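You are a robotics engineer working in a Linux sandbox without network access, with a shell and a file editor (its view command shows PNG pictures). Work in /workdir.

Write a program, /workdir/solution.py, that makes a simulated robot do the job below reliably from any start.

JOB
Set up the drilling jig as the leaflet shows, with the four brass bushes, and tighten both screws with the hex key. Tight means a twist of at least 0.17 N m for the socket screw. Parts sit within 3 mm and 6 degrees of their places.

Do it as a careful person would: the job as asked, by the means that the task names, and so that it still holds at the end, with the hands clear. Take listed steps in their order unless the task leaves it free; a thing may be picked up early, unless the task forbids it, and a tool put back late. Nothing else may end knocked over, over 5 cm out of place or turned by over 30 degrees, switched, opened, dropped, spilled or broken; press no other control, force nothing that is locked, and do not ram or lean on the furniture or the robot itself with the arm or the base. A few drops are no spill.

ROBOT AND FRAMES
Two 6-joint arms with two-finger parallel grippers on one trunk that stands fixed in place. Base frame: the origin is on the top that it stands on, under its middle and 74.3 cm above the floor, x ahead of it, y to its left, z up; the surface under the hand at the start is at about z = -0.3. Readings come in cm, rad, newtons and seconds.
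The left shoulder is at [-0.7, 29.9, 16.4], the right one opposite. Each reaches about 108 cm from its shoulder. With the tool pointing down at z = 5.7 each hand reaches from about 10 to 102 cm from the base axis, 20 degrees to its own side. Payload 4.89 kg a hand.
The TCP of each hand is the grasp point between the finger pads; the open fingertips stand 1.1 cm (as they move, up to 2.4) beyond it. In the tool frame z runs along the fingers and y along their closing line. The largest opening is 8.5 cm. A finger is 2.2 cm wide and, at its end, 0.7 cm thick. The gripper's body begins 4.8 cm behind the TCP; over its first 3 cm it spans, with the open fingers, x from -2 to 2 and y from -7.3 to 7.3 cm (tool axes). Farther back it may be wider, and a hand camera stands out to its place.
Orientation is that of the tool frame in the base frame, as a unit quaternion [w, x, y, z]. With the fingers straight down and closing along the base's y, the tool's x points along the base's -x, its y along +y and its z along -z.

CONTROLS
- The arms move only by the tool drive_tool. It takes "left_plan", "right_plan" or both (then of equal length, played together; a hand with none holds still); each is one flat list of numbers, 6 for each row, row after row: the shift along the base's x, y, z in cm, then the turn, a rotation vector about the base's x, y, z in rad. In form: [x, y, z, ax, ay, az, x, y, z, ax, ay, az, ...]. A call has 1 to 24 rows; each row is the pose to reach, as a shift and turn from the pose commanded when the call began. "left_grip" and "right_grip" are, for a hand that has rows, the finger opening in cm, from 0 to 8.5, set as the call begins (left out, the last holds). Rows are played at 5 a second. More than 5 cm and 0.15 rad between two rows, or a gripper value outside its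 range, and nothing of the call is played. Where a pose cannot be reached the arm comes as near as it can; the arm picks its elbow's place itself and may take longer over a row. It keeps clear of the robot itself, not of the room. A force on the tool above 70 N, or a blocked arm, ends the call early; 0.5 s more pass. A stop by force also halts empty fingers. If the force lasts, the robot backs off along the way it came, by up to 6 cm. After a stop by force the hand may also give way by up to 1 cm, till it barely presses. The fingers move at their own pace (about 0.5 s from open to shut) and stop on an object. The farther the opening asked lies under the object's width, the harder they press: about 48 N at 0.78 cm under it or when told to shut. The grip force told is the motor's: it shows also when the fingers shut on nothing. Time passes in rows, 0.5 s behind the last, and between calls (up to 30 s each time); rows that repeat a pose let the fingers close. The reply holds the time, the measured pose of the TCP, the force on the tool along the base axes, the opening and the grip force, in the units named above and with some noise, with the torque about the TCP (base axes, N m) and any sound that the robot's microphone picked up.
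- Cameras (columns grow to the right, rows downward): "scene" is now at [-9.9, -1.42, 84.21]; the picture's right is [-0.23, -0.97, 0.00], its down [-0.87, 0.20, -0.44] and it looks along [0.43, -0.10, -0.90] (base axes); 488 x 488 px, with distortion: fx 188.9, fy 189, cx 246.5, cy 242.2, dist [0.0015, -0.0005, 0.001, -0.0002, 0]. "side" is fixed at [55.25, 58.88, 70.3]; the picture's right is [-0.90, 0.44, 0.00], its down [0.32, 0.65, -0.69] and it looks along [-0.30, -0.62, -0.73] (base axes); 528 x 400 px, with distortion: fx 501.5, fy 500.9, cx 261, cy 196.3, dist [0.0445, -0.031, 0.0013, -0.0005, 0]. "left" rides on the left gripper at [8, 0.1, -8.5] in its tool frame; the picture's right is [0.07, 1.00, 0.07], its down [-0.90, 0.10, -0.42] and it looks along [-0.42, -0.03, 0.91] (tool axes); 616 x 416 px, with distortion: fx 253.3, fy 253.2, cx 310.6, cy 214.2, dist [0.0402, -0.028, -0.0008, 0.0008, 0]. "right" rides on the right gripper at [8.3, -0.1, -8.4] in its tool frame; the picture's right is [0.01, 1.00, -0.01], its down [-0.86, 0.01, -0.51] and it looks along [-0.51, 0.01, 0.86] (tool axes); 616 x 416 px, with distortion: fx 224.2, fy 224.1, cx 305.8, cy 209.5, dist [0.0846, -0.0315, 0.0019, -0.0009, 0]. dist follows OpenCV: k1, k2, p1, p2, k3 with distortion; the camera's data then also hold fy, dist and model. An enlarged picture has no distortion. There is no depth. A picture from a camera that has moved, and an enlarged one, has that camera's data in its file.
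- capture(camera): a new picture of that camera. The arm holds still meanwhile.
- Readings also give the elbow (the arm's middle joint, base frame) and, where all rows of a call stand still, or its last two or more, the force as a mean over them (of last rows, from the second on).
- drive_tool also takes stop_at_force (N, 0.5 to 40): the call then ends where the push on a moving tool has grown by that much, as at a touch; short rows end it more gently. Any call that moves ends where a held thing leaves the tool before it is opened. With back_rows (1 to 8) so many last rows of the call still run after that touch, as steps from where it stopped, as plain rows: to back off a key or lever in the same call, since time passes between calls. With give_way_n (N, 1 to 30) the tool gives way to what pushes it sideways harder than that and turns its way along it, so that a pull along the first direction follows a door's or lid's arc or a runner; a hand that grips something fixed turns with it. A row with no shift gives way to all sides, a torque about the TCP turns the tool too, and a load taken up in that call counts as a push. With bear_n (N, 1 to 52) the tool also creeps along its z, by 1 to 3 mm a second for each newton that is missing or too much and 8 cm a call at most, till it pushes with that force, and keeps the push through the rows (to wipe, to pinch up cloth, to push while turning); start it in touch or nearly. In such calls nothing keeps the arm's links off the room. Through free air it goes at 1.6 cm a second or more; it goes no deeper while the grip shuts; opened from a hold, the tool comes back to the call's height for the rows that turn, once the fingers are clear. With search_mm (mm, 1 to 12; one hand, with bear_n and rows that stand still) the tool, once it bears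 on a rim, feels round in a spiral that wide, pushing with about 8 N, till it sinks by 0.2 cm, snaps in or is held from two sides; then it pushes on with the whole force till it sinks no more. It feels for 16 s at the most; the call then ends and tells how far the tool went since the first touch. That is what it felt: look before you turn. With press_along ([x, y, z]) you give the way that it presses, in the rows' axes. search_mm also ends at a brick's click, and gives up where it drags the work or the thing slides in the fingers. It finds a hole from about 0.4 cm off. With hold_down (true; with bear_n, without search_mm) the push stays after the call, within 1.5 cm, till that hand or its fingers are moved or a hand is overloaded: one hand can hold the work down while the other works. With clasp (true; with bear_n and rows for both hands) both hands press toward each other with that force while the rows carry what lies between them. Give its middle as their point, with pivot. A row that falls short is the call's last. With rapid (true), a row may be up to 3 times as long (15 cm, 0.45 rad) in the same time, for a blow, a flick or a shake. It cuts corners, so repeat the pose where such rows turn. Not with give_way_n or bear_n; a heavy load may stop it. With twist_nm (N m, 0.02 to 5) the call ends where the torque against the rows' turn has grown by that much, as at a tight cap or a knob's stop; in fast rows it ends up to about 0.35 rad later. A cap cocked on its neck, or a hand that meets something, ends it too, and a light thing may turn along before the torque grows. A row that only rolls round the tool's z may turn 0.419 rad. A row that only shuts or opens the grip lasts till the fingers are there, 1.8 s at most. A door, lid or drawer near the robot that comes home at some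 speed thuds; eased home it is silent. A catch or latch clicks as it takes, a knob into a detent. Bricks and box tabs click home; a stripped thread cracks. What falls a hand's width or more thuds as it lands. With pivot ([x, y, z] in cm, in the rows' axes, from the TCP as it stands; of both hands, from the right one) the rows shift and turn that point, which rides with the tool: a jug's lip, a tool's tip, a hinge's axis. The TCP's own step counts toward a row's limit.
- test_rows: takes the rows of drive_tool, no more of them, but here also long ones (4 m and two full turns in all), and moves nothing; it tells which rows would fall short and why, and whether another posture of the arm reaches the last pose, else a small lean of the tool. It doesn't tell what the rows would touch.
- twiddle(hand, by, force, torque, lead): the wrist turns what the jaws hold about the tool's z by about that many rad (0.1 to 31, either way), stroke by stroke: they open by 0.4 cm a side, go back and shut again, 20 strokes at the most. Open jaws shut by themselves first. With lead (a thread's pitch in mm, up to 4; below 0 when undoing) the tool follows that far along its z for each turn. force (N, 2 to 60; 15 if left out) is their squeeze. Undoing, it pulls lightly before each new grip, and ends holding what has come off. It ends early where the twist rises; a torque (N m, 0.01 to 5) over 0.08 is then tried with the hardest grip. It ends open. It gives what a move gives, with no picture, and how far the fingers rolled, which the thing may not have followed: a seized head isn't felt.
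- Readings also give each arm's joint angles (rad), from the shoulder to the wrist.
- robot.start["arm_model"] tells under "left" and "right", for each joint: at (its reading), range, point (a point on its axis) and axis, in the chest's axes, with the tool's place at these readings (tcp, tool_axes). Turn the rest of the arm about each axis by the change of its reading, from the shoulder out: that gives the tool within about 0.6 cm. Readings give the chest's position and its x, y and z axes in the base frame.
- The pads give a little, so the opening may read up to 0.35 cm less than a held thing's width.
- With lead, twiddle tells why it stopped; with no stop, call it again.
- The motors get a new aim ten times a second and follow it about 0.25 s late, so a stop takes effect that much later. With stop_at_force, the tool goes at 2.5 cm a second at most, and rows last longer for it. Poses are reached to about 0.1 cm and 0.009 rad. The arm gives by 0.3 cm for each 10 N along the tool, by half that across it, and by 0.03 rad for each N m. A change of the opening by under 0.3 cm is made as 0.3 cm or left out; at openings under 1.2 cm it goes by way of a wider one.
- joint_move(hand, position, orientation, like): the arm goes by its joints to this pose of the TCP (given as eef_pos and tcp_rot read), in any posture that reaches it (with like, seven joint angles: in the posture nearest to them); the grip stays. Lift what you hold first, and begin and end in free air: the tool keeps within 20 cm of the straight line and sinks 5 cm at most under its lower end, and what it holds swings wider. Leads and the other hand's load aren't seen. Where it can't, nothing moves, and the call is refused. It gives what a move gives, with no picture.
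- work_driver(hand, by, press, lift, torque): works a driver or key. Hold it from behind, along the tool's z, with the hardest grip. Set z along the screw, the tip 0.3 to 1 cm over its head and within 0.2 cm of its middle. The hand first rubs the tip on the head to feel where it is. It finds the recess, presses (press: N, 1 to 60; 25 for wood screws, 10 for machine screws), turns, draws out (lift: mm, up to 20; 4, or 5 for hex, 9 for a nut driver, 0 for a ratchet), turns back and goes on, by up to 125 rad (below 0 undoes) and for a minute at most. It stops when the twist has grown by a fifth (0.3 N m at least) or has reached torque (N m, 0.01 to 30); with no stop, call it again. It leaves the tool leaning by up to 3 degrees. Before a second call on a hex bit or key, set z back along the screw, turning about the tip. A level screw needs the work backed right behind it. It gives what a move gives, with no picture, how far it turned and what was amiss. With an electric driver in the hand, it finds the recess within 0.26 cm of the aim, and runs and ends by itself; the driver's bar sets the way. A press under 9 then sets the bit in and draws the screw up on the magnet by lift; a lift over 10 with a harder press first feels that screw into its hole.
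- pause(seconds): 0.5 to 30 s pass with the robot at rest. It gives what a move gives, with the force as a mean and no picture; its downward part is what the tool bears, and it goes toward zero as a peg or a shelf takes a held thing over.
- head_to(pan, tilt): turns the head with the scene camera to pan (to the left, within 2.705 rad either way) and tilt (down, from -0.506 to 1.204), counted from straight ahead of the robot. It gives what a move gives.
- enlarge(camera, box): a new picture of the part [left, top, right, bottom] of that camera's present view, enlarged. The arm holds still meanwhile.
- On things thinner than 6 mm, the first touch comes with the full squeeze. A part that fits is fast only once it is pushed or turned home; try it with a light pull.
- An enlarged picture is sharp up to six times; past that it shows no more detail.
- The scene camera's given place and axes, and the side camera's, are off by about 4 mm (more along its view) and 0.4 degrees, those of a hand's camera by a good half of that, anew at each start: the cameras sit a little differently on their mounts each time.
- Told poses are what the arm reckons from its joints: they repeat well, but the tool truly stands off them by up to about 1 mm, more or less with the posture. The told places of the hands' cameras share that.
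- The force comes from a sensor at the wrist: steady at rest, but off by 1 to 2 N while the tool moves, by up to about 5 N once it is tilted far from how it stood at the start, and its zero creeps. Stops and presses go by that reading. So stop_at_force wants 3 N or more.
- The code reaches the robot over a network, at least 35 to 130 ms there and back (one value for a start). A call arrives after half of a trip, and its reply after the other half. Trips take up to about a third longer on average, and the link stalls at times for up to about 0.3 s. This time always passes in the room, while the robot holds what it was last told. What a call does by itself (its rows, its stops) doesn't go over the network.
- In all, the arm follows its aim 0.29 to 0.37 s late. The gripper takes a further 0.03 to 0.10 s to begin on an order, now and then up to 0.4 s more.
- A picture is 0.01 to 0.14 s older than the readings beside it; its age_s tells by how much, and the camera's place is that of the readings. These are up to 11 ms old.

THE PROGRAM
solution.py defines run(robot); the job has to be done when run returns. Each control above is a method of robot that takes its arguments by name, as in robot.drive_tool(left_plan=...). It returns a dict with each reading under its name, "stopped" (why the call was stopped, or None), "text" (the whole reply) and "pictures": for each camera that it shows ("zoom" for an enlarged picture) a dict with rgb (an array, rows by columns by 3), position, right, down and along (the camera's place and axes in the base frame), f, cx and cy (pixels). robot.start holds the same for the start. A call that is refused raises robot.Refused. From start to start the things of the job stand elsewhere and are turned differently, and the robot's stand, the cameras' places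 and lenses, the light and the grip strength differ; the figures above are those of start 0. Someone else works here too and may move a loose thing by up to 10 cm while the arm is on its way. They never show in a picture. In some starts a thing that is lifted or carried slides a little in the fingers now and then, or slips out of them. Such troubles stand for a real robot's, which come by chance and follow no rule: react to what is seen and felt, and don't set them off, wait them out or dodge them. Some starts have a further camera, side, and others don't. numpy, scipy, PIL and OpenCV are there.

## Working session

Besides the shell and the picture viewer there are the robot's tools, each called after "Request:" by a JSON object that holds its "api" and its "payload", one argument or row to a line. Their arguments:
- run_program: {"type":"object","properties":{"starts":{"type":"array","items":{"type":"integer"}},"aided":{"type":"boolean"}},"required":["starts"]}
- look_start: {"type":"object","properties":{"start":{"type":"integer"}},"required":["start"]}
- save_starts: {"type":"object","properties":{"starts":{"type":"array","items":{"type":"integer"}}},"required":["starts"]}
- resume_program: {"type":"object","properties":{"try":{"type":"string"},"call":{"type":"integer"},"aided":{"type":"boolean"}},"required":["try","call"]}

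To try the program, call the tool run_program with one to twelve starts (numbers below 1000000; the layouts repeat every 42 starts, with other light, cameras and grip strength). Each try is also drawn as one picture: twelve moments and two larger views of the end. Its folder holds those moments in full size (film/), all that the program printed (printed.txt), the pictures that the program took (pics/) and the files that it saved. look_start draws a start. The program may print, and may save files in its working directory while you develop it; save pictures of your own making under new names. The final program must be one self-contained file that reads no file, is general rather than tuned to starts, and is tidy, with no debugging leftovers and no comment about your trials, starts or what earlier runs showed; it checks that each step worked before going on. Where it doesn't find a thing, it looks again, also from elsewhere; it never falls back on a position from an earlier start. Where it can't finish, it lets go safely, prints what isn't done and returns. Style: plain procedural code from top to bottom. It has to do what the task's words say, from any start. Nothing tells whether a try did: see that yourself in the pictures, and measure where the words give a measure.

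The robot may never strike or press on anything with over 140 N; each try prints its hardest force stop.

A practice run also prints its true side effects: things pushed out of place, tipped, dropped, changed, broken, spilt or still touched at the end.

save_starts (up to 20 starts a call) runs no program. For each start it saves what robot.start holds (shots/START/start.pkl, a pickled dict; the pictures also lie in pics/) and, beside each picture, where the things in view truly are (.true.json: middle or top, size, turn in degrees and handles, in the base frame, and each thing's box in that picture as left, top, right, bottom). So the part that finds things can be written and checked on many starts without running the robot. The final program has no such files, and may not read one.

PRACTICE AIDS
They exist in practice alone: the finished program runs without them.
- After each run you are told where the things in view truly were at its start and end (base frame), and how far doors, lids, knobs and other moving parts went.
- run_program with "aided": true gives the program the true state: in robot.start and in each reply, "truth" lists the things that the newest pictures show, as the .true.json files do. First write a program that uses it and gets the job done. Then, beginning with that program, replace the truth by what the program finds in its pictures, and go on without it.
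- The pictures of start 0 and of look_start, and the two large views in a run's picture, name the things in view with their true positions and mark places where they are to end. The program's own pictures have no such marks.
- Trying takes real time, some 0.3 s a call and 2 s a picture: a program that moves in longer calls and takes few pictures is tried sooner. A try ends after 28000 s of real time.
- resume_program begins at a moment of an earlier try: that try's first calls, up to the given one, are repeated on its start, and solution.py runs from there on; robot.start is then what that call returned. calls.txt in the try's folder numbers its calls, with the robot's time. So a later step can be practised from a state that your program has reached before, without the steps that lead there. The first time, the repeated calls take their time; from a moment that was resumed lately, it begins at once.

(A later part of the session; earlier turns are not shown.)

```bash
cd /workdir; cat > survey.py <<'E'
import json,pickle,glob,numpy as np,cv2
ims=[]
for s in list(range(45))+[84,85]:
    d=pickle.load(open(f'shots/{s}/start.pkl','rb'))
    t=json.load(open(f'shots/{s}/pics/000_scene.true.json'))['things']
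    print(s,'L',d['left_eef_pos'],'R',d['right_eef_pos'],list(d['pictures']),[ (k,p['rgb'].shape[:2],p['f']) for k,p in d['pictures'].items()])
    print('    ',' | '.join(f"{x['name'].split()[-1]} {x['centre']} {x['size']} {x['yaw']:.0f}/{x['tilt']}" for x in t if 'bush'!=x['name'].split()[-1]), sum(x['name']=='brass bush' for x in t), sum(x['name']=='black bush' for x in t))
E
python3 survey.py | cut -c1-620 | head -40
```

```text
0 L [56.11, -1.01, 31.74] R [24.65, -61.96, 32.98] ['scene', 'right', 'left', 'side'] [('scene', (488, 488), 188.9), ('right', (416, 616), 224.2), ('left', (416, 616), 253.3), ('side', (400, 528), 501.5)]
     fence [24.1, 11.6, 0.4] [19.8, 3.2, 1.4] -176/0 | stop [18.5, -8.2, 0.5] [2.2, 5.6, 1.6] -136/0 | plate [44.1, 23.1, 0.3] [15.5, 5.6, 1.2] -39/0 | screw [24.4, -51.4, 0.2] [1.3, 1.3, 4.2] -113/84 | screw [10.4, -21.5, 0.2] [1.3, 1.3, 4.2] -173/84 | leaflet [54.2, -19.0, 12.4] [40.1, 18.4, 25.3] -81/0 | key [33.2, -31.0, 5.7] [7.1, 2.0, 11.1] -91/0 | holder [27.2, -33.9, 1.7] [15.9, 15.9, 4.0] -91/0 4 2
1 L [54.51, 13.39, 28.74] R [55.12, -29.01, 29.53] ['scene', 'right', 'left', 'side'] [('scene', (488, 488), 250.1), ('right', (416, 616), 186.1), ('left', (416, 616), 248.6), ('side', (400, 528), 440.6)]
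     fence [13.5, 24.7, 0.1] [19.2, 3.1, 1.3] 143/0 | stop [28.2, 21.1, 0.2] [2.1, 5.4, 1.5] 18/0 | plate [48.9, 36.3, 0.0] [15.0, 5.4, 1.2] -1/0 | screw [22.7, 12.0, -0.1] [1.3, 1.3, 4.0] 26/84 | screw [20.9, -36.0, -0.1] [1.3, 1.3, 4.0] -108/84 | leaflet [55.3, -0.5, 12.4] [40.8, 18.7, 25.8] -107/0 | key [22.8, -10.8, 5.2] [6.9, 1.9, 10.8] -51/0 4 0
2 L [38.86, -0.98, 34.47] R [16.12, -80.16, 28.34] ['scene', 'right', 'left', 'side'] [('scene', (488, 488), 224.9), ('right', (416, 616), 216.2), ('left', (416, 616), 185.0), ('side', (400, 528), 437.1)]
     fence [34.3, -18.4, 0.4] [21.3, 3.4, 1.5] -96/0 | stop [18.2, -29.1, 0.5] [2.3, 6.0, 1.7] -150/0 | plate [19.7, -7.7, 0.3] [16.6, 6.0, 1.3] 16/0 | screw [21.7, -40.0, 0.2] [1.4, 1.4, 4.5] -147/84 | screw [44.8, -56.8, 0.2] [1.4, 1.4, 4.5] 109/84 | key [25.3, -69.2, 6.0] [7.7, 2.1, 11.9] -94/0 | holder [18.7, -71.9, 1.8] [17.0, 17.0, 4.3] -94/0 | leg [32.3, 14.0, 5.0] [4.0, 4.0, 9.1] -88/0 | leg [23.8, 13.7, 5.0] [4.0, 4.0, 9.1] -88/0 | leg [32.0, 22.5, 5.0] [4.0, 4.0, 9.1] -88/0 4 2
3 L [57.51, 36.33, 35.97] R [56.32, -19.7, 29.3] ['scene', 'right', 'left', 'side'] [('scene', (488, 488), 198.7), ('right', (416, 616), 221.9), ('left', (416, 616), 237.7), ('side', (400, 528), 513.5)]
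     fence [41.3, 51.0, 0.4] [21.6, 3.5, 1.5] 19/0 | stop [41.1, 43.4, 0.5] [2.4, 6.1, 1.7] 137/0 | plate [13.4, 25.0, 0.3] [16.9, 6.1, 1.3] 108/0 | screw [47.0, 4.2, 0.2] [1.4, 1.4, 4.5] -152/84 | screw [16.4, -17.7, 0.2] [1.4, 1.4, 4.5] -28/84 | key [41.6, -19.6, 6.2] [7.8, 2.2, 12.1] -98/0 | leaflet [60.9, 6.9, 12.6] [40.8, 18.7, 25.8] -85/0 | holder [34.7, -21.9, 1.8] [17.3, 17.3, 4.3] -98/0 4 2
4 L [52.87, 18.75, 29.25] R [59.09, -20.9, 27.79] ['scene', 'right', 'left', 'side'] [('scene', (488, 488), 185.8), ('right', (416, 616), 211.6), ('left', (416, 616), 185.8), ('side', (400, 528), 522.7)]
     fence [22.1, 45.3, 0.6] [18.9, 3.0, 1.3] -97/0 | stop [30.5, 44.0, 0.6] [2.1, 5.3, 1.5] 140/0 | plate [36.1, 21.7, 0.5] [14.7, 5.3, 1.1] 152/0 | screw [12.5, -20.0, 0.4] [1.2, 1.2, 4.0] -179/84 | screw [28.7, -14.8, 0.4] [1.2, 1.2, 4.0] -67/84 | leaflet [48.9, -7.6, 12.3] [39.4, 18.1, 24.9] -101/0 | key [31.5, -24.5, 5.5] [6.8, 1.9, 10.6] -93/0 | holder [25.6, -26.9, 1.8] [15.1, 15.1, 3.8] -93/0 4 2
5 L [56.45, 30.34, 33.23] R [44.07, -17.68, 27.82] ['scene', 'right', 'left', 'side'] [('scene', (488, 488), 173.8), ('right', (416, 616), 197.6), ('left', (416, 616), 222.8), ('side', (400, 528), 533.4)]
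     fence [43.4, 38.4, 0.1] [18.5, 3.0, 1.3] -179/0 | stop [14.9, 32.5, 0.1] [2.0, 5.2, 1.5] -38/0 | plate [10.4, 16.6, 0.0] [14.4, 5.2, 1.1] 73/0 | screw [9.3, 1.0, -0.1] [1.2, 1.2, 3.9] 146/84 | screw [29.0, -9.3, -0.1] [1.2, 1.2, 3.9] 155/84 | leaflet [46.7, -1.4, 13.2] [43.7, 20.0, 27.6] -87/0 | key [17.7, -19.1, 5.0] [6.7, 1.8, 10.4] -85/0 | holder [12.5, -22.4, 1.3] [14.8, 14.8, 3.7] -85/0 4 2
6 L [55.76, 6.13, 35.83] R [48.35, -47.18, 35.35] ['scene', 'right', 'left', 'side'] [('scene', (488, 488), 236.5), ('right', (416, 616), 175.0), ('left', (416, 616), 177.1), ('side', (400, 528), 521.4)]
     fence [32.8, 36.8, 0.6] [19.5, 3.1, 1.4] 173/0 | stop [29.8, 9.6, 0.7] [2.1, 5.5, 1.6] -4/0 | plate [10.3, 18.5, 0.5] [15.2, 5.5, 1.2] 93/0 | screw [12.1, -27.3, 0.4] [1.3, 1.3, 4.1] 11/84 | screw [22.1, -44.0, 0.4] [1.3, 1.3, 4.1] 163/84 | leaflet [49.7, 0.2, 14.0] [44.4, 20.3, 28.0] -89/0 | key [31.8, -23.1, 5.8] [7.0, 1.9, 10.9] -93/0 4 0
7 L [55.05, 11.06, 34.09] R [55.69, -42.37, 25.62] ['scene', 'right', 'left', 'side'] [('scene', (488, 488), 188.3), ('right', (416, 616), 173.8), ('left', (416, 616), 209.3), ('side', (400, 528), 533.4)]
     fence [29.0, 36.3, 0.4] [21.4, 3.4, 1.5] -117/0 | stop [18.4, -7.3, 0.5] [2.4, 6.0, 1.7] 43/0 | plate [1.3, 17.9, 0.3] [16.7, 6.0, 1.3] -174/0 | screw [23.0, -12.7, 0.2] [1.4, 1.4, 4.5] -96/84 | screw [10.6, -28.8, 0.2] [1.4, 1.4, 4.5] 172/84 | key [39.1, -21.9, 6.1] [7.7, 2.1, 12.0] -83/0 | leaflet [54.6, -8.0, 13.3] [43.4, 19.9, 27.4] -90/0 | holder [33.1, -25.9, 1.8] [17.1, 17.1, 4.3] -83/0 4 2
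8 L [62.76, 22.45, 31.56] R [63.66, -30.49, 24.84] ['scene', 'right', 'left', 'side'] [('scene', (488, 488), 228.6), ('right', (416, 616), 212.2), ('left', (416, 616), 188.1), ('side', (400, 528), 560.7)]
     fence [33.4, 29.2, -0.2] [21.1, 3.4, 1.5] 89/0 | stop [6.3, 7.7, -0.1] [2.3, 5.9, 1.7] -153/0 | plate [17.7, 30.9, -0.3] [16.5, 5.9, 1.3] -17/0 | screw [39.7, -1.6, -0.4] [1.4, 1.4, 4.4] 89/84 | screw [5.8, -20.9, -0.4] [1.4, 1.4, 4.4] -52/84 | key [39.1, -16.7, 5.4] [7.6, 2.1, 11.8] -85/0 | leaflet [52.8, -4.1, 12.4] [42.2, 19.3, 26.6] -87/0 | holder [33.0, -20.3, 1.2] [16.9, 16.9, 4.2] -85/0 4 2
9 L [56.64, 41.24, 32.19] R [46.64, -8.91, 35.41] ['scene', 'right', 'left', 'side'] [('scene', (488, 488), 238.7), ('right', (416, 616), 201.0), ('left', (416, 616), 183.5), ('side', (400, 528), 455.2)]
     fence [47.7, 45.4, 0.1] [20.3, 3.2, 1.4] 75/0 | stop [20.7, 37.8, 0.2] [2.2, 5.7, 1.6] -167/0 | plate [27.9, 40.5, 0.0] [15.8, 5.7, 1.2] -79/0 | screw [13.0, -10.9, -0.1] [1.3, 1.3, 4.3] 115/84 | screw [25.3, -32.6, -0.1] [1.3, 1.3, 4.3] 166/84 | key [36.1, -11.2, 5.4] [7.3, 2.0, 11.3] -109/0 | leaflet [50.6, 8.2, 13.1] [43.5, 20.0, 27.5] -85/0 | holder [29.4, -12.1, 1.4] [16.2, 16.2, 4.1] -109/0 4 2
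10 L [56.68, 27.29, 26.04] R [52.37, -20.13, 34.65] ['scene', 'right', 'left', 'side'] [('scene', (488, 488), 228.5), ('right', (416, 616), 238.7), ('left', (416, 616), 197.6), ('side', (400, 528), 482.6)]
     fence [16.4, 26.3, 0.5] [18.9, 3.0, 1.3] -174/0 | stop [8.9, 16.5, 0.6] [2.1, 5.3, 1.5] 132/0 | plate [30.8, 26.3, 0.4] [14.7, 5.3, 1.1] 79/0 | screw [24.6, -37.1, 0.3] [1.2, 1.2, 4.0] 42/84 | screw [2.9, -15.5, 0.3] [1.2, 1.2, 4.0] -139/84 | leaflet [52.0, -5.1, 14.1] [45.1, 20.7, 28.5] -83/0 | key [34.1, -21.9, 5.5] [6.8, 1.9, 10.6] -110/0 | holder [27.8, -22.6, 1.7] [15.1, 15.1, 3.8] -110/0 4 2
11 L [49.77, 25.96, 28.76] R [55.27, -9.51, 30.97] ['scene', 'right', 'left', 'side'] [('scene', (488, 488), 222.9), ('right', (416, 616), 215.4), ('left', (416, 616), 239.5), ('side', (400, 528), 456.1)]
     fence [42.8, 35.3, -0.1] [18.5, 3.0, 1.3] 90/0 | stop [14.6, 19.1, 0.0] [2.0, 5.2, 1.5] 62/0 | plate [28.8, 34.6, -0.2] [14.4, 5.2, 1.1] -104/0 | screw [16.4, -15.2, -0.3] [1.2, 1.2, 3.9] 112/84 | screw [40.2, -4.9, -0.3] [1.2, 1.2, 3.9] -146/84 | leaflet [58.5, 19.8, 12.2] [41.2, 18.9, 26.0] -87/0 | key [41.6, -17.4, 4.8] [6.7, 1.8, 10.4] -81/0 | holder [36.6, -20.9, 1.1] [14.8, 14.8, 3.7] -81/0 4 2
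12 L [55.45, 8.48, 34.6] R [52.73, -35.18, 33.32] ['scene', 'right', 'left', 'side'] [('scene', (488, 488), 239.1), ('right', (416, 616), 236.1), ('left', (416, 616), 193.7), ('side', (400, 528), 459.4)]
     fence [19.2, 33.6, 0.2] [20.2, 3.2, 1.4] -135/0 | stop [20.9, 13.6, 0.3] [2.2, 5.6, 1.6] -94/0 | plate [43.9, 20.5, 0.1] [15.7, 5.6, 1.2] 80/0 | screw [20.4, -10.4, 0.0] [1.3, 1.3, 4.2] 124/84 | screw [39.1, -14.5, 0.0] [1.3, 1.3, 4.2] 105/84 | leaflet [56.8, -7.2, 12.6] [41.5, 19.0, 26.2] -93/0 | key [32.7, -30.1, 5.6] [7.3, 2.0, 11.3] -93/0 | holder [26.5, -32.8, 1.5] [16.1, 16.1, 4.0] -93/0 4 2
13 L [57.85, 16.88, 25.99] R [48.93, -27.45, 26.0] ['scene', 'right', 'left', 'side'] [('scene', (488, 488), 209.6), ('right', (416, 616), 219.9), ('left', (416, 616), 198.9), ('side', (400, 528), 503.5)]
     fence [38.3, 23.7, -0.2] [19.2, 3.1, 1.3] -16/0 | stop [25.5, 11.7, -0.1] [2.1, 5.4, 1.5] 42/0 | plate [9.9, 26.7, -0.3] [15.0, 5.4, 1.2] -2/0 | screw [34.9, -8.6, -0.4] [1.3, 1.3, 4.0] 78/84 | screw [38.5, -16.4, -0.4] [1.3, 1.3, 4.0] -168/84 | leaflet [54.3, -10.2, 11.6] [39.4, 18.1, 24.9] -85/0 | key [19.8, -21.4, 4.9] [6.9, 1.9, 10.7] -95/0 | holder [13.8, -23.8, 1.1] [15.3, 15.3, 3.8] -95/0 4 2
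14 L [57.4, 20.61, 33.82] R [62.78, -26.33, 30.96] ['scene', 'right', 'left', 'side'] [('scene', (488, 488), 190.4), ('right', (416, 616), 224.0), ('left', (416, 616), 203.7), ('side', (400, 528), 524.8)]
     fence [38.9, 22.8, 0.2] [21.0, 3.4, 1.5] -81/0 | stop [14.6, 8.7, 0.3] [2.3, 5.9, 1.7] -112/0 | plate [24.3, 36.1, 0.1] [16.4, 5.9, 1.3] 87/0 | screw [46.6, -17.0, 0.0] [1.4, 1.4, 4.4] -114/84 | screw [43.6, -8.3, 0.0] [1.4, 1.4, 4.4] -9/84 | leaflet [57.1, 10.6, 13.6] [44.6, 20.4, 28.1] -84/0 | key [39.8, -28.1, 5.8] [7.6, 2.1, 11.8] -95/0 | holder [33.3, -30.8, 1.6] [16.8, 16.8, 4.2] -95/0 4 2
15 L [51.95, 21.07, 26.26] R [51.71, -21.82, 30.2] ['scene', 'right', 'left', 'side'] [('scene', (488, 488), 246.0), ('right', (416, 616), 227.6), ('left', (416, 616), 184.8), ('side', (400, 528), 402.1)]
     fence [36.7, 32.9, 0.4] [20.5, 3.3, 1.4] -20/0 | stop [39.1, 14.3, 0.5] [2.2, 5.7, 1.6] 40/0 | plate [8.0, 23.7, 0.3] [16.0, 5.7, 1.2] 92/0 | screw [16.7, -12.0, 0.2] [1.3, 1.3, 4.3] 131/84 | screw [38.2, -5.1, 0.2] [1.3, 1.3, 4.3] -79/84 | key [38.5, -26.2, 5.8] [7.4, 2.0, 11.5] -112/0 | leaflet [56.0, -6.0, 12.2] [39.5, 18.1, 25.0] -87/0 | holder [31.7, -26.7, 1.7] [16.4, 16.4, 4.1] -112/0 4 2
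16 L [55.9, 5.08, 30.92] R [60.87, -44.71, 29.2] ['scene', 'right', 'left', 'side'] [('scene', (488, 488), 206.2), ('right', (416, 616), 204.8), ('left', (416, 616), 210.8), ('side', (400, 528), 430.3)]
     fence [17.2, 25.8, 0.4] [18.6, 3.0, 1.3] -3/0 | stop [22.2, 8.1, 0.5] [2.0, 5.2, 1.5] -46/0 | plate [52.0, 21.8, 0.3] [14.5, 5.2, 1.1] 92/0 | screw [40.9, -5.7, 0.2] [1.2, 1.2, 3.9] 180/84 | screw [22.8, -25.7, 0.2] [1.2, 1.2, 3.9] 154/84 | leaflet [60.4, -14.8, 12.8] [41.3, 18.9, 26.1] -81/0 | key [42.4, -28.4, 5.3] [6.7, 1.9, 10.4] -86/0 | holder [37.0, -31.5, 1.6] [14.9, 14.9, 3.7] -86/0 4 2
17 L [38.55, -4.62, 29.66] R [30.96, -77.4, 25.33] ['scene', 'right', 'left', 'side'] [('scene', (488, 488), 180.2), ('right', (416, 616), 194.6), ('left', (416, 616), 218.9), ('side', (400, 528), 519.3)]
     fence [42.0, -3.8, -0.2] [21.0, 3.4, 1.5] 169/0 | stop [34.9, -16.1, -0.1] [2.3, 5.9, 1.7] -96/0 | plate [17.6, -10.4, -0.3] [16.4, 5.9, 1.3] 131/0 | screw [25.3, -33.3, -0.4] [1.4, 1.4, 4.4] -170/84 | screw [21.9, -43.1, -0.4] [1.4, 1.4, 4.4] -122/84 | key [31.6, -55.2, 5.3] [7.6, 2.1, 11.8] -72/0 | holder [26.5, -60.1, 1.1] [16.8, 16.8, 4.2] -72/0 | leaflet [59.6, -31.5, 12.4] [42.3, 19.4, 26.7] -85/0 | leg [31.8, 28.4, 5.0] [4.5, 4.5, 10.2] -83/0 | leg [22.3, 27.3, 5.0] [4.5, 4.5, 10.2] -83/0 4 2
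18 L [54.67, 12.68, 30.44] R [55.85, -38.45, 29.94] ['scene', 'right', 'left', 'side'] [('scene', (488, 488), 246.5), ('right', (416, 616), 204.5), ('left', (416, 616), 222.2), ('side', (400, 528), 435.1)]
     fence [25.4, 30.8, 0.6] [18.7, 3.0, 1.3] 13/0 | stop [24.2, 14.6, 0.7] [2.1, 5.2, 1.5] -64/0 | plate [48.2, 27.8, 0.5] [14.6, 5.2, 1.1] -21/0 | screw [21.8, -16.5, 0.4] [1.2, 1.2, 3.9] 173/84 | screw [17.9, -31.7, 0.4] [1.2, 1.2, 3.9] 177/84 | key [40.4, -28.9, 5.5] [6.7, 1.9, 10.5] -85/0 | leaflet [56.6, -5.0, 13.4] [42.6, 19.5, 26.9] -95/0 | holder [35.1, -32.3, 1.8] [15.0, 15.0, 3.7] -85/0 4 2
19 L [51.16, 22.94, 28.31] R [56.7, -17.7, 27.31] ['scene', 'right', 'left', 'side'] [('scene', (488, 488), 216.3), ('right', (416, 616), 249.9), ('left', (416, 616), 212.6), ('side', (400, 528), 549.6)]
     fence [29.4, 34.8, 0.7] [18.5, 3.0, 1.3] -126/0 | stop [26.3, 47.3, 0.7] [2.0, 5.2, 1.5] -19/0 | plate [47.8, 42.2, 0.6] [14.4, 5.2, 1.1] 66/0 | screw [16.6, 5.4, 0.5] [1.2, 1.2, 3.9] 92/84 | screw [41.3, -16.8, 0.5] [1.2, 1.2, 3.9] -44/84 | leaflet [55.6, 10.2, 12.7] [40.1, 18.4, 25.3] -93/0 | key [30.0, -19.4, 5.6] [6.7, 1.8, 10.4] -95/0 | holder [24.3, -21.7, 1.9] [14.8, 14.8, 3.7] -95/0 4 2Exception ignored on flushing sys.stdout:
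BrokenPipeError: [Errno 32] Broken pipe
```

```bash
cd /workdir; cat > survey2.py <<'E'
import json,pickle,glob,numpy as np,cv2
ims=[]
for s in list(range(42)):
    d=pickle.load(open(f'shots/{s}/start.pkl','rb'))
    t=json.load(open(f'shots/{s}/pics/000_scene.true.json'))['things']
    if s>=20:
      print(s,'L',np.round(d['left_eef_pos']),'R',np.round(d['right_eef_pos']),len(d['pictures']),'|'.join(f"{x['name'].split()[-1]} {x['centre'][0]:.0f},{x['centre'][1]:.0f} {x['yaw']:.0f}/{x['tilt']}" for x in t if x['name'].split()[-1] not in('bush','leg')))
    im=d['pictures']['scene']['rgb'][40:400,:,::-1].copy()
    cv2.putText(im,str(s),(5,30),0,1,(0,255,255),2)
    ims.append(im)
for k in range(4):
    g=ims[k*12:k*12+12]
    while len(g)<12: g.append(g[0]*0)
    cv2.imwrite(f'pics/sc{k}.png',np.vstack([np.hstack(g[i*4:i*4+4]) for i in range(3)]))
for s in (0,42,84,1,43,85):
    d=pickle.load(open(f'shots/{s}/start.pkl','rb'))
    t=json.load(open(f'shots/{s}/pics/000_scene.true.json'))['things']
    print(s,'L',np.round(d['left_eef_pos']),'R',np.round(d['right_eef_pos']),len(d['pictures']),'|'.join(f"{x['name'].split()[-1]} {x['centre']} {x['size'][0]} {x['yaw']:.0f}/{x['tilt']}" for x in t if x['name'].split()[-1] not in('bush','leg')))
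E
python3 survey2.py
```

```text
20 L [46. 11. 25.] R [ 54. -29.  35.] 4 fence 51,32 -50/0|stop 18,16 -154/0|plate 26,33 -76/0|screw 41,-40 47/84|screw 8,-22 81/84|leaflet 51,-10 -82/0|key 32,-24 -94/0|holder 25,-27 -94/0
21 L [39. -3. 35.] R [ 21. -91.  33.] 4 fence 37,-19 -87/0|stop 20,-37 87/0|plate 26,-4 -120/0|screw 41,-62 44/84|screw 21,-46 110/84|key 27,-64 -73/0|holder 22,-68 -73/0
22 L [47. -6. 26.] R [ 35. -90.  26.] 4 fence 33,-28 -117/0|stop 12,-70 -80/0|plate 15,-21 -106/0|screw 8,-98 -163/84|screw 1,-81 -175/84|key 32,-80 -81/0|leaflet 60,9 -93/0|holder 27,-84 -81/0
23 L [47.  8. 36.] R [ 55. -29.  26.] 4 fence 41,30 167/0|stop 19,-14 11/0|plate 15,19 24/0|screw 24,-42 -57/84|screw 39,-18 -110/84|key 34,-25 -84/0|leaflet 53,-4 -90/0|holder 28,-28 -84/0
24 L [54. 14. 35.] R [ 62. -39.  32.] 4 fence 13,17 -179/0|stop 41,-1 164/0|plate 15,29 3/0|screw 14,-15 -81/84|screw 7,-9 153/84|leaflet 59,6 -84/0|key 41,-19 -86/0|holder 35,-23 -86/0
25 L [55.  8. 34.] R [ 50. -38.  31.] 4 fence 48,32 69/0|stop 40,10 -156/0|plate 19,25 -74/0|screw 22,-46 -136/84|screw 22,-11 -172/84|key 35,-30 -92/0|leaflet 55,-6 -100/0|holder 29,-32 -92/0
26 L [54. 16. 30.] R [ 49. -33.  27.] 4 fence 27,28 88/0|stop 3,24 30/0|plate 22,45 -12/0|screw 7,-19 117/84|screw 17,-32 -107/84|key 40,-28 -107/0|leaflet 55,9 -77/0|holder 34,-29 -107/0
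27 L [47. -6. 26.] R [ 16. -67.  33.] 4 fence 23,15 119/0|stop 17,1 109/0|plate 40,14 65/0|screw 15,-55 -94/84|screw 22,-25 166/84|leaflet 60,-15 -94/0|key 39,-35 -83/0|holder 34,-39 -83/0
28 L [64.  8. 27.] R [ 29. -57.  30.] 4 fence 29,29 92/0|stop 19,20 159/0|plate 37,26 81/0|screw 42,-7 -15/84|screw 31,-20 78/85|leaflet 58,-9 -77/0|key 33,-28 -81/0|holder 27,-32 -81/0
29 L [65.  5. 26.] R [ 44. -41.  26.] 4 fence 19,6 86/0|stop 33,13 52/0|plate 32,36 -60/0|screw 16,-34 -111/84|screw 36,-20 -58/84|key 35,-29 -91/0|leaflet 56,-3 -85/0|holder 29,-32 -91/0
30 L [55. 48. 26.] R [55. -9. 30.] 4 fence 30,28 70/0|stop 4,16 -142/0|plate 33,46 28/0|screw 9,-11 -180/84|screw 27,-7 -30/84|leaflet 49,8 -98/0|key 31,-20 -120/0|leaflet 51,77 -89/0|holder 25,-19 -120/0
31 L [52. 22. 34.] R [ 60. -26.  29.] 4 fence 49,32 -43/0|stop 44,19 172/0|plate 22,30 82/0|screw 26,-28 -159/84|screw 25,-34 -110/84|leaflet 58,0 -95/0|key 27,-12 -65/0
32 L [38. -5. 31.] R [ 35. -90.  28.] 4 fence 12,-20 -142/0|stop 39,-49 -8/0|plate 36,-18 -18/0|screw 22,-50 135/84|screw 23,-66 118/84|key 35,-83 -89/0|holder 29,-86 -89/0
33 L [64. 33. 28.] R [ 54. -27.  29.] 4 fence 32,55 -86/0|stop 38,24 -173/0|plate 18,12 107/0|screw 23,0 41/84|leaflet 56,17 -82/0|key 31,-15 -87/0|holder 25,-18 -87/0
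34 L [56.  7. 34.] R [ 55. -34.  31.] 4 fence 49,39 -70/0|stop 23,32 -62/0|plate 13,14 108/0|screw 16,-16 125/84|screw 19,-38 120/84|leaflet 56,0 -87/0|key 37,-21 -102/0|holder 30,-23 -102/0
35 L [54. 31. 27.] R [ 54. -16.  30.] 4 fence 38,50 24/0|stop 41,34 -78/0|plate 32,34 97/0|screw 28,-10 -137/84|screw 38,-7 60/84|leaflet 59,7 -84/0|key 31,-20 -91/0|holder 25,-23 -91/0
36 L [56.  6. 28.] R [ 59. -40.  30.] 4 fence 46,31 -154/0|stop 20,1 -152/0|plate 6,16 95/0|screw 25,-44 -57/84|screw 18,-16 5/84|leaflet 59,-3 -87/0|key 41,-22 -71/0|holder 37,-27 -71/0
37 L [38. -6. 34.] R [ 30. -77.  29.] 4 fence 22,-20 -151/0|stop 36,-50 41/0|plate 4,-20 -75/0|screw 1,-62 -136/84|screw 28,-76 -32/84|key 14,-86 -93/0
38 L [50. 25. 35.] R [ 55. -10.  26.] 4 fence 37,27 -79/0|stop 12,12 -15/0|plate 24,33 78/0|screw 24,-42 154/84|screw 39,-6 85/84|leaflet 55,7 -94/0|key 19,-16 -99/0
39 L [67.  9. 25.] R [ 54. -49.  33.] 4 fence 32,29 -113/0|stop 16,-5 151/0|plate 34,15 -159/0|screw 17,-35 -102/84|screw 22,-43 -166/84|leaflet 57,-16 -98/0|key 39,-26 -96/0|holder 33,-28 -96/0
40 L [56.  8. 26.] R [ 50. -32.  29.] 4 fence 24,33 -179/0|stop 14,3 131/0|plate 44,23 -110/0|screw 38,-20 -21/84|key 39,-34 -84/0|leaflet 58,-10 -88/0|holder 34,-38 -84/0
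41 L [54. 15. 28.] R [ 54. -28.  32.] 4 fence 27,41 124/0|stop 41,24 73/0|plate 48,38 -54/0|screw 16,-18 70/84|screw 39,-40 69/84|leaflet 55,-5 -91/0|key 36,-24 -95/0|holder 30,-27 -95/0
0 L [56. -1. 32.] R [ 25. -62.  33.] 4 fence [24.1, 11.6, 0.4] 19.8 -176/0|stop [18.5, -8.2, 0.5] 2.2 -136/0|plate [44.1, 23.1, 0.3] 15.5 -39/0|screw [24.4, -51.4, 0.2] 1.3 -113/84|screw [10.4, -21.5, 0.2] 1.3 -173/84|leaflet [54.2, -19.0, 12.4] 40.1 -81/0|key [33.2, -31.0, 5.7] 7.1 -91/0|holder [27.2, -33.9, 1.7] 15.9 -91/0
42 L [47.  2. 29.] R [ 27. -63.  27.] 4 fence [24.1, 11.6, 0.4] 19.8 -176/0|stop [18.5, -8.2, 0.5] 2.2 -136/0|plate [44.1, 23.1, 0.3] 15.5 -39/0|screw [24.4, -51.5, 0.2] 1.3 -113/84|screw [10.4, -21.5, 0.2] 1.3 -173/84|leaflet [54.2, -19.0, 12.4] 40.1 -81/0|key [33.2, -31.0, 5.7] 7.1 -91/0|holder [27.2, -33.9, 1.7] 15.9 -91/0
84 L [47.  1. 27.] R [ 25. -62.  29.] 4 fence [24.1, 11.6, 0.4] 19.8 -176/0|stop [18.5, -8.2, 0.5] 2.2 -136/0|plate [44.1, 23.1, 0.3] 15.5 -39/0|screw [24.4, -51.4, 0.2] 1.3 -113/84|screw [10.4, -21.5, 0.2] 1.3 -173/84|leaflet [54.2, -19.0, 12.4] 40.1 -81/0|key [33.2, -31.0, 5.7] 7.1 -91/0|holder [27.2, -33.9, 1.7] 15.9 -91/0
1 L [55. 13. 29.] R [ 55. -29.  30.] 4 fence [13.5, 24.7, 0.1] 19.2 143/0|stop [28.2, 21.1, 0.2] 2.1 18/0|plate [48.9, 36.3, 0.0] 15.0 -1/0|screw [22.7, 12.0, -0.1] 1.3 26/84|screw [20.9, -36.0, -0.1] 1.3 -108/84|leaflet [55.3, -0.5, 12.4] 40.8 -107/0|key [22.8, -10.8, 5.2] 6.9 -51/0
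43 L [52. 21. 35.] R [ 50. -24.  25.] 4 fence [13.5, 24.7, 0.1] 19.2 143/0|stop [28.2, 21.1, 0.2] 2.1 18/0|plate [48.9, 36.3, 0.0] 15.0 -1/0|screw [22.7, 12.0, -0.1] 1.3 26/84|screw [21.0, -35.9, -0.1] 1.3 -108/84|leaflet [55.3, -0.5, 12.4] 40.8 -107/0|key [22.8, -10.8, 5.2] 6.9 -51/0|holder [20.1, -16.7, 1.4] 15.4 -51/0
85 L [52. 21. 28.] R [ 61. -26.  28.] 4 fence [13.5, 24.7, 0.1] 19.2 143/0|stop [28.2, 21.1, 0.2] 2.1 18/0|plate [48.9, 36.3, 0.0] 15.0 -1/0|screw [22.6, 11.9, 0.0] 1.3 94/84|screw [21.0, -36.0, -0.1] 1.3 -108/84|leaflet [55.3, -0.5, 12.4] 40.8 -107/0
```

View /workdir/pics/sc0.png

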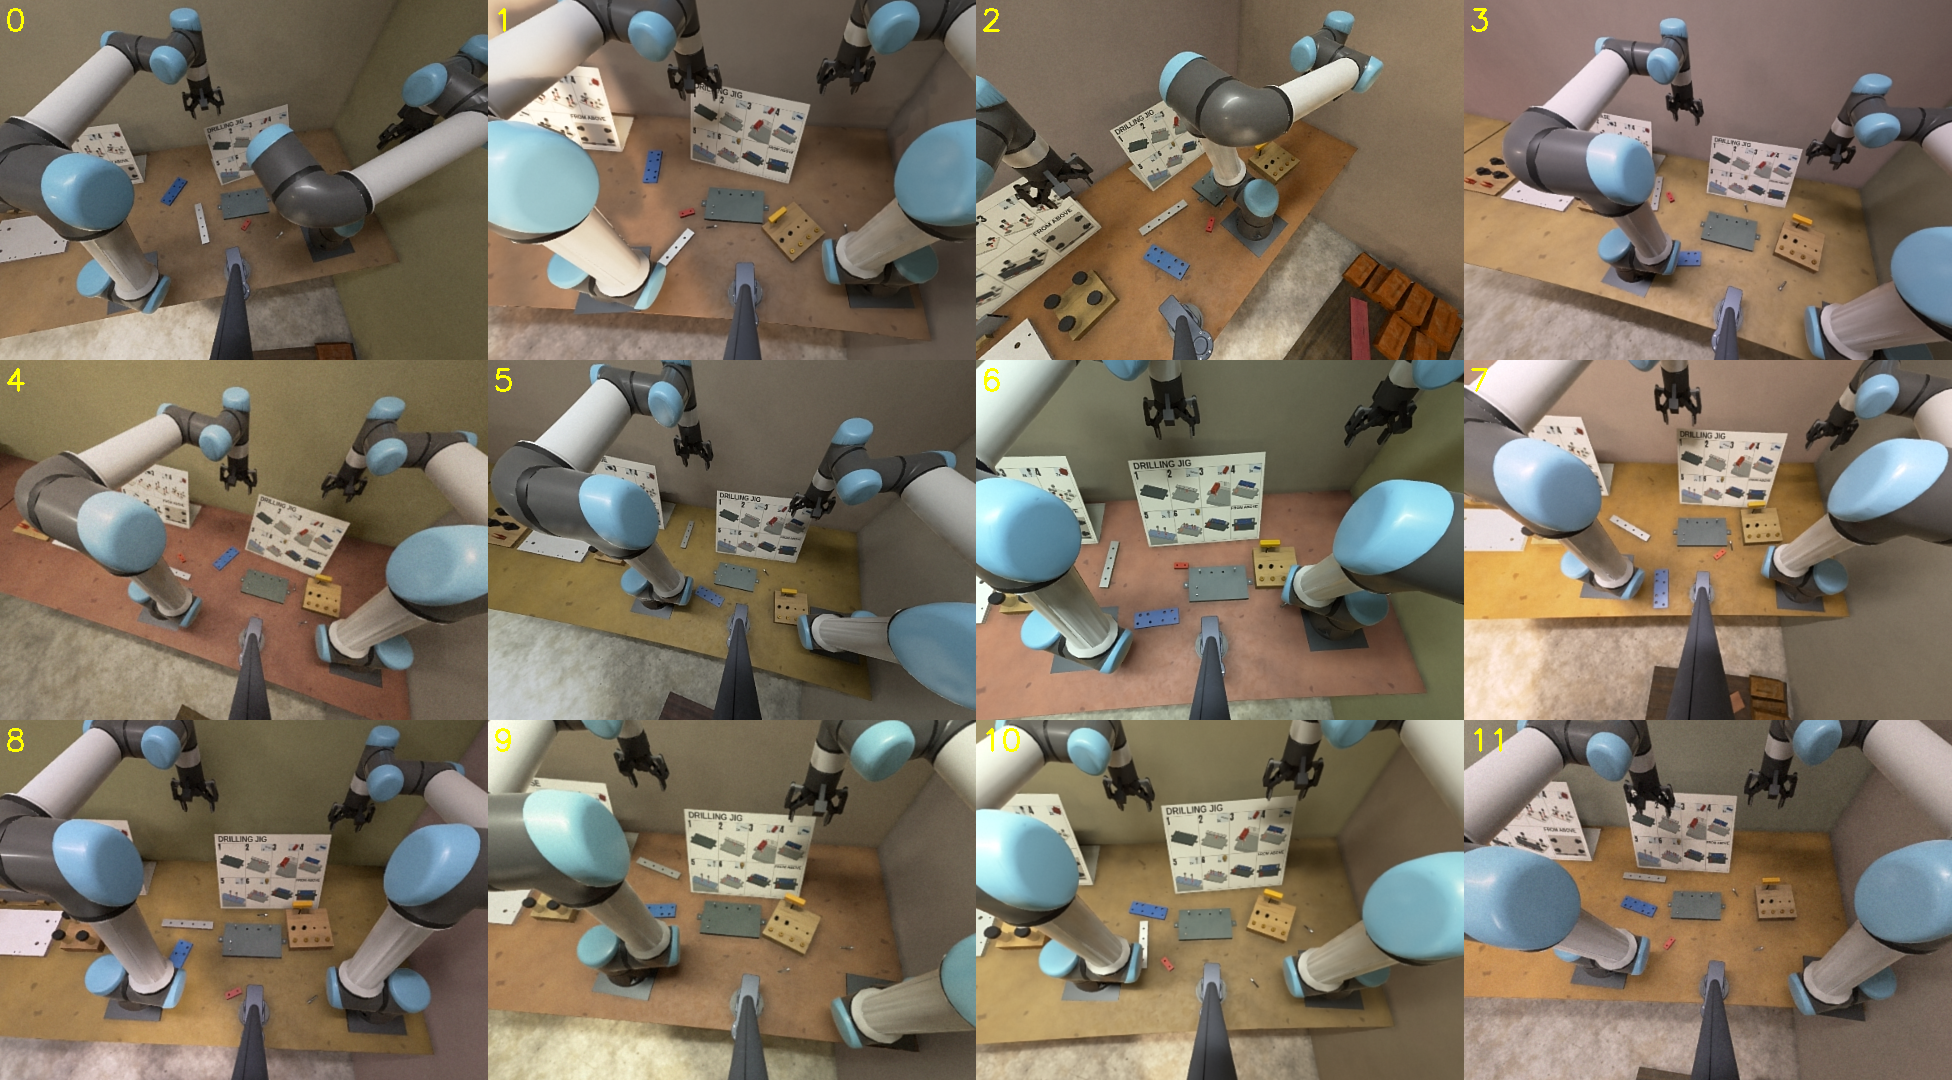

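```bash
cd /workdir; cat > solution.py <<'E'
import numpy as np
def run(robot):
    print(robot.start.get('truth'))
    print([a for a in dir(robot) if not a.startswith('_')])
    for box in ([148,128,294,232],[152,140,222,190],[220,135,290,185],[160,180,230,230],[218,178,288,228],[200,235,285,290],[270,210,330,275],[120,215,220,310]):
        r=robot.enlarge(camera='scene',box=box)
        p=r['pictures']['zoom']
        print({k:(v if k!='rgb' else v.shape) for k,v in p.items()})
    print(r['text'])
E
```

```text
(no output)
```

Request:
{"api": "run_program", "payload": {
  "starts": [6],
  "aided": true
}}

```text
start 6: the program ran to its end; ended at 1 s after 8 calls; force stops 0; side effects: none; picture: runs/005_start6/film.png
truly, at the start (base frame, cm): jig fence middle [32.8, 36.8, 0.6], turned 173.0 degrees; side stop middle [29.8, 9.6, 0.7], turned -4.0 degrees; bush plate middle [10.3, 18.5, 0.5], turned 93.0 degrees; brass bush middle [20.8, -19.6, 3.9], turned -25.0 degrees; brass bush middle [20.6, -23.4, 3.9], turned 31.0 degrees; brass bush middle [20.3, -27.3, 3.9], turned -176.0 degrees; brass bush middle [20.1, -31.2, 3.9], turned 22.0 degrees; socket screw middle [12.1, -27.3, 0.4], turned 11.0 degrees; socket screw middle [22.1, -44.0, 0.4], turned 163.0 degrees; leaflet middle [49.7, 0.2, 14.0], turned -89.0 degrees; hex key middle [31.8, -23.1, 5.8], turned -93.0 degrees
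truly, at the end (base frame, cm): jig fence middle [32.8, 36.8, 0.6], turned 173.0 degrees; side stop middle [29.8, 9.6, 0.7], turned -4.0 degrees; bush plate middle [10.3, 18.5, 0.5], turned 93.0 degrees; brass bush middle [20.8, -19.6, 3.9], turned -25.0 degrees; brass bush middle [20.6, -23.4, 3.9], turned 31.0 degrees; brass bush middle [20.3, -27.3, 3.9], turned -176.0 degrees; brass bush middle [20.1, -31.2, 3.9], turned 22.0 degrees; socket screw middle [12.1, -27.3, 0.4], turned 11.0 degrees; socket screw middle [22.1, -44.0, 0.4], turned 163.0 degrees; leaflet middle [49.7, 0.2, 14.0], turned -89.0 degrees; hex key middle [31.8, -23.1, 5.8], turned -93.0 degrees
t screw', 'centre': [22.1, -44.0, 0.4], 'size': [1.3, 1.3, 4.1], 'yaw': 163.0, 'tilt': 84, 'foot_top_z': [-0.5, 1.4]}, {'name': 'leaflet', 'centre': [49.7, 0.2, 14.0], 'size': [44.4, 20.3, 28.0], 'yaw': -89.0, 'tilt': 0, 'foot_top_z': [0.0, 28.0]}, {'name': 'hex key', 'centre': [31.8, -23.1, 5.8], 'size': [7.0, 1.9, 10.9], 'yaw': -93.0, 'tilt': 0, 'foot_top_z': [0.3, 11.3]}]
['Refused', 'start']
{'position': array([-10.02,  -0.48,  83.99]), 'right': array([-0.0812, -0.9967,  0.    ]), 'down': array([-0.9104,  0.0742, -0.4071]), 'along': array([ 0.4058, -0.0331, -0.9134]), 'f': 793.5, 'cx': 304.7, 'cy': 475.1, 'age_s': 0.042, 'rgb': (488, 488, 3)}
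{'position': array([-10.02,  -0.48,  83.98]), 'right': array([-0.0812, -0.9967,  0.    ]), 'down': array([-0.9104,  0.0742, -0.4071]), 'along': array([ 0.4058, -0.0331, -0.9134]), 'f': 1659.6, 'cx': 608.5, 'cy': 832.7, 'age_s': 0.048, 'rgb': (488, 488, 3)}
{'position': array([-10.02,  -0.48,  83.98]), 'right': array([-0.0812, -0.9967,  0.    ]), 'down': array([-0.9104,  0.0742, -0.4071]), 'along': array([ 0.4058, -0.0331, -0.9134]), 'f': 1657.7, 'cx': 134.3, 'cy': 866.9, 'age_s': 0.017, 'rgb': (488, 488, 3)}
{'position': array([-10.02,  -0.48,  83.98]), 'right': array([-0.0812, -0.9967,  0.    ]), 'down': array([-0.9104,  0.0742, -0.4071]), 'along': array([ 0.4058, -0.0331, -0.9134]), 'f': 1653.9, 'cx': 552.4, 'cy': 554.1, 'age_s': 0.037, 'rgb': (488, 488, 3)}
{'position': array([-10.02,  -0.48,  83.98]), 'right': array([-0.0812, -0.9967,  0.    ]), 'down': array([-0.9104,  0.0742, -0.4071]), 'along': array([ 0.4058, -0.0331, -0.9134]), 'f': 1653.9, 'cx': 147.9, 'cy': 568.0, 'age_s': 0.02, 'rgb': (488, 488, 3)}
{'position': array([-10.02,  -0.48,  83.98]), 'right': array([-0.0812, -0.9967,  0.    ]), 'down': array([-0.9104,  0.0742, -0.4071]), 'along': array([ 0.4058, -0.0331, -0.9134]), 'f': 1359.4, 'cx': 225.4, 'cy': 168.7, 'age_s': 0.036, 'rgb': (488, 488, 3)}
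{'position': array([-10.02,  -0.48,  83.98]), 'right': array([-0.0812, -0.9967,  0.    ]), 'down': array([-0.9104,  0.0742, -0.4071]), 'along': array([ 0.4058, -0.0331, -0.9134]), 'f': 1777.6, 'cx': -210.0, 'cy': 295.9, 'age_s': 0.022, 'rgb': (488, 488, 3)}
{'position': array([-10.02,  -0.48,  83.98]), 'right': array([-0.0812, -0.9967,  0.    ]), 'down': array([-0.9104,  0.0742, -0.4071]), 'along': array([ 0.4058, -0.0331, -0.9134]), 'f': 1164.1, 'cx': 582.3, 'cy': 180.1, 'age_s': 0.042, 'rgb': (488, 488, 3)}
4.92 times; it has an f, cx and cy of its own
```

```bash
cd /workdir; ls runs/005_start6 runs/005_start6/pics runs/005_start6/film; cat runs/005_start6/calls.txt; cat > mos.py <<'E'
import sys,cv2,numpy as np
out=sys.argv[1]; n=int(sys.argv[2]); fs=sys.argv[3:]
sc=1.0
if fs[0].replace('.','').isdigit(): sc=float(fs[0]); fs=fs[1:]
ims=[cv2.imread(f) for f in fs]
if sc!=1: ims=[cv2.resize(i,None,fx=sc,fy=sc,interpolation=cv2.INTER_AREA if sc<1 else cv2.INTER_CUBIC) for i in ims]
H=max(i.shape[0] for i in ims); W=max(i.shape[1] for i in ims)
R=(len(ims)+n-1)//n
o=np.zeros((R*H,n*W,3),np.uint8)
for k,i in enumerate(ims):
    o[k//n*H:k//n*H+i.shape[0],k%n*W:k%n*W+i.shape[1]]=i
    p=fs[k].split('/')
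    cv2.putText(o,(p[1].split('_')[-1] if len(p)>2 else '')+' '+p[-1][:-4],(k%n*W+3,k//n*H+12),0,0.4,(0,255,255),1)
cv2.imwrite(out,o)
E
python3 mos.py pics/a.png 4 runs/005_start6/pics/*zoom*.png
```

```text
runs/005_start6:
calls.txt
film
film.png
pics
printed.txt
solution.py

runs/005_start6/film:
00_0s.png
01_0s.png
02_0s.png
03_0s.png
04_0s.png
05_0s.png
06_1s.png
07_1s.png
08_1s.png
09_1s.png
10_1s.png
11_1s.png

runs/005_start6/pics:
000_left.json
000_left.png
000_right.json
000_right.png
000_scene.json
000_scene.png
000_side.json
000_side.png
001_zoom.json
001_zoom.png
002_zoom.json
002_zoom.png
003_zoom.json
003_zoom.png
004_zoom.json
004_zoom.png
005_zoom.json
005_zoom.png
006_zoom.json
006_zoom.png
007_zoom.json
007_zoom.png
008_zoom.json
008_zoom.png
1 0.1 s enlarge
2 0.2 s enlarge
3 0.4 s enlarge
4 0.5 s enlarge
5 0.7 s enlarge
6 0.8 s enlarge
7 0.9 s enlarge
8 1.1 s enlarge
```

View /workdir/pics/a.png

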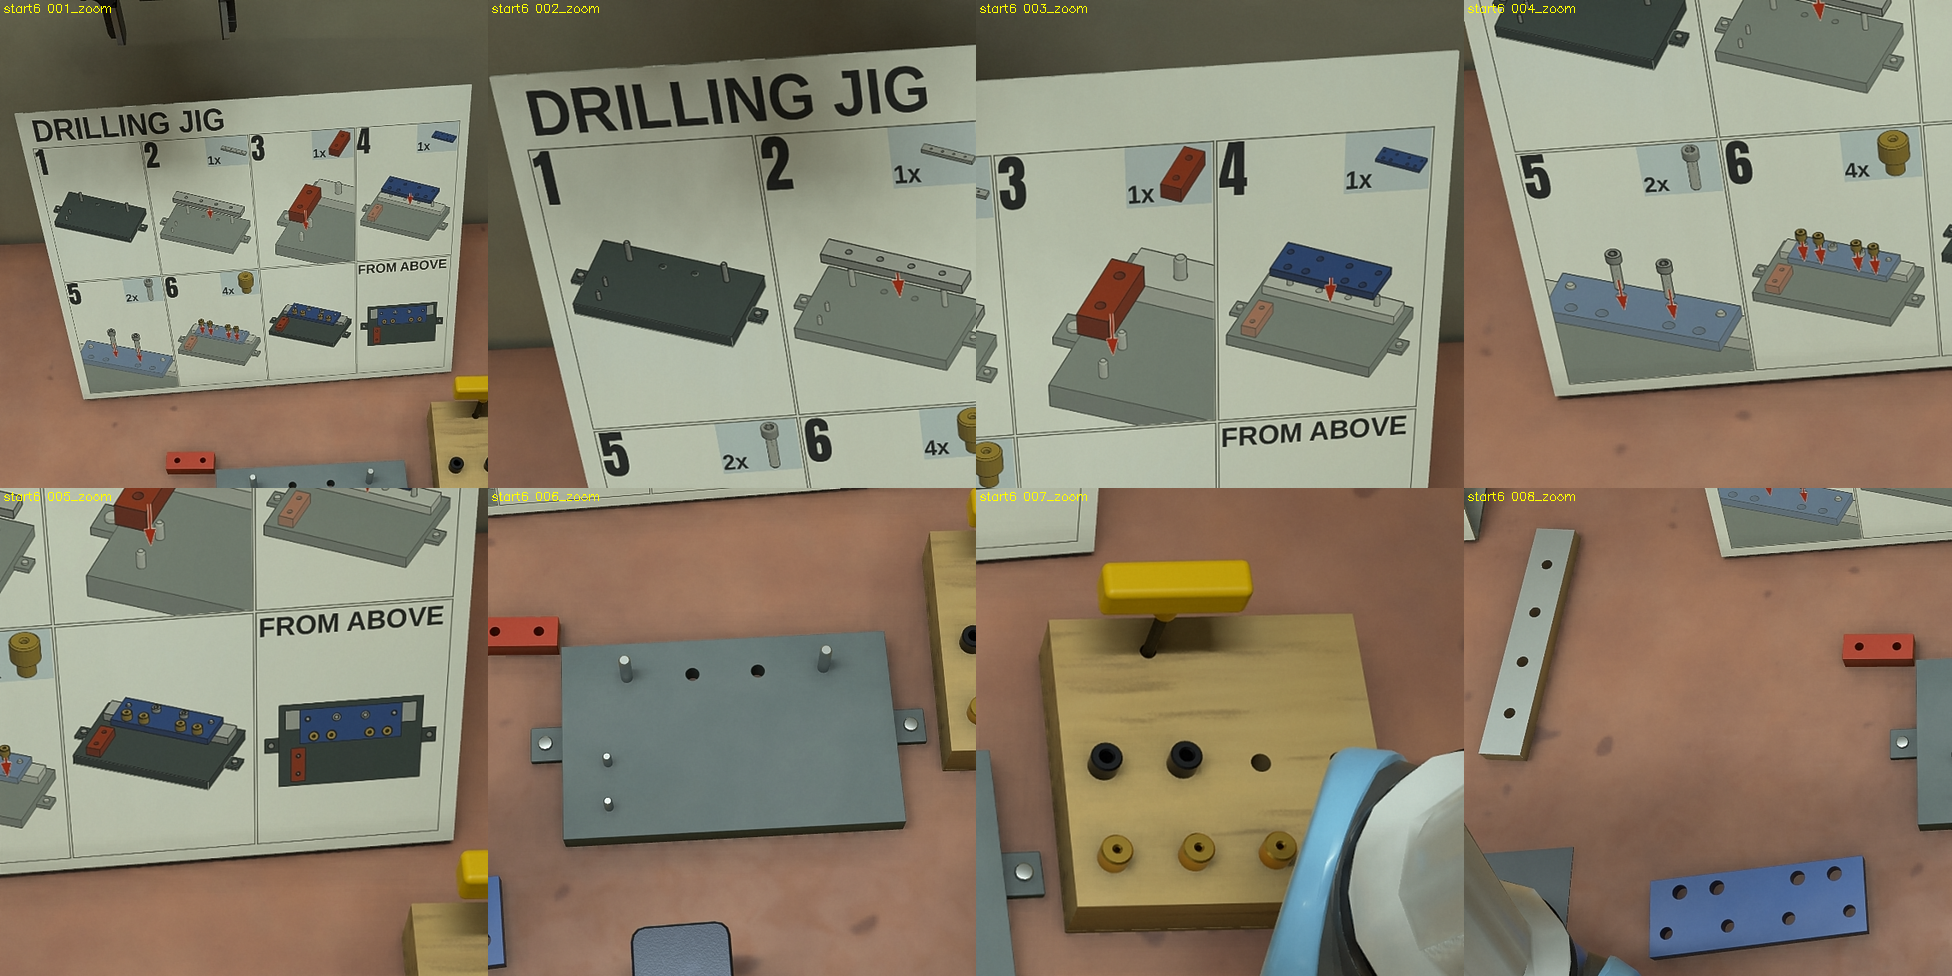

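```bash
cd /workdir; cat > solution.py <<'E'
import numpy as np, time
from scipy.spatial.transform import Rotation as Rot
def pose(r,h):
    q=r[h+'_tcp_rot']; return np.array(r[h+'_eef_pos']),Rot.from_quat([q[1],q[2],q[3],q[0]]).as_matrix()
def down(yaw): return Rot.from_euler('z',yaw).as_matrix()@np.diag([-1.,1,-1])
def go(robot,r,h,p,R,**kw):
    p0,R0=pose(r,h); d=np.array(p)-p0; w=Rot.from_matrix(R@R0.T).as_rotvec()
    n=int(max(np.linalg.norm(d)/4.5,np.linalg.norm(w)/0.14))+1
    rows=[np.r_[d,w]*(i+1)/n for i in range(n)]
    t=time.time()
    r=robot.drive_tool(**{h+'_plan':[float(x) for x in np.ravel(rows)]},**kw)
    print('took',time.time()-t,list(r['pictures']),r[h+'_eef_pos'],r[h+'_tcp_rot'],r['stopped'])
    return r
def run(robot):
    r=robot.start
    r=go(robot,r,'left',[35,5,36],down(0))
    print(r['text']); print(list(r))
    r=go(robot,r,'left',[27,-2,10],down(0))
    c=robot.capture(camera='left'); print(c['text'],list(c),{k:v for k,v in c['pictures']['left'].items() if k!='rgb'})
    c=robot.enlarge(camera='left',box=[150,60,460,270]); print(c['text'],list(c))
    r=go(robot,r,'left',[27,-2,8],down(-1.57))
    robot.capture(camera='left')
    c=robot.enlarge(camera='left',box=[150,60,460,270])
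    r=go(robot,r,'left',[27,-2,8],down(-1.57),left_grip=0)
    print(r['text'])
    robot.capture(camera='left')
    r=go(robot,r,'left',[27,-2,20],down(0),left_grip=3)
    r=go(robot,r,'left',[22,-25,14],down(0))
    robot.capture(camera='left')
    c=robot.enlarge(camera='left',box=[150,60,460,270])
    r=go(robot,r,'left',[40,30,20],down(0))
    for tgt in ([-5,10,-19],[-10,10,-19],[-15,10,-19],[-20,10,-19],[-30,-10,-19],[-38,-25,-19],[-20,-70,-19]):
        t=robot.test_rows(left_plan=[float(x) for x in np.ravel([np.r_[np.array(tgt)*(i+1)/10,0,0,0] for i in range(10)])])
        print(tgt,t)
E
```

```text
(no output)
```

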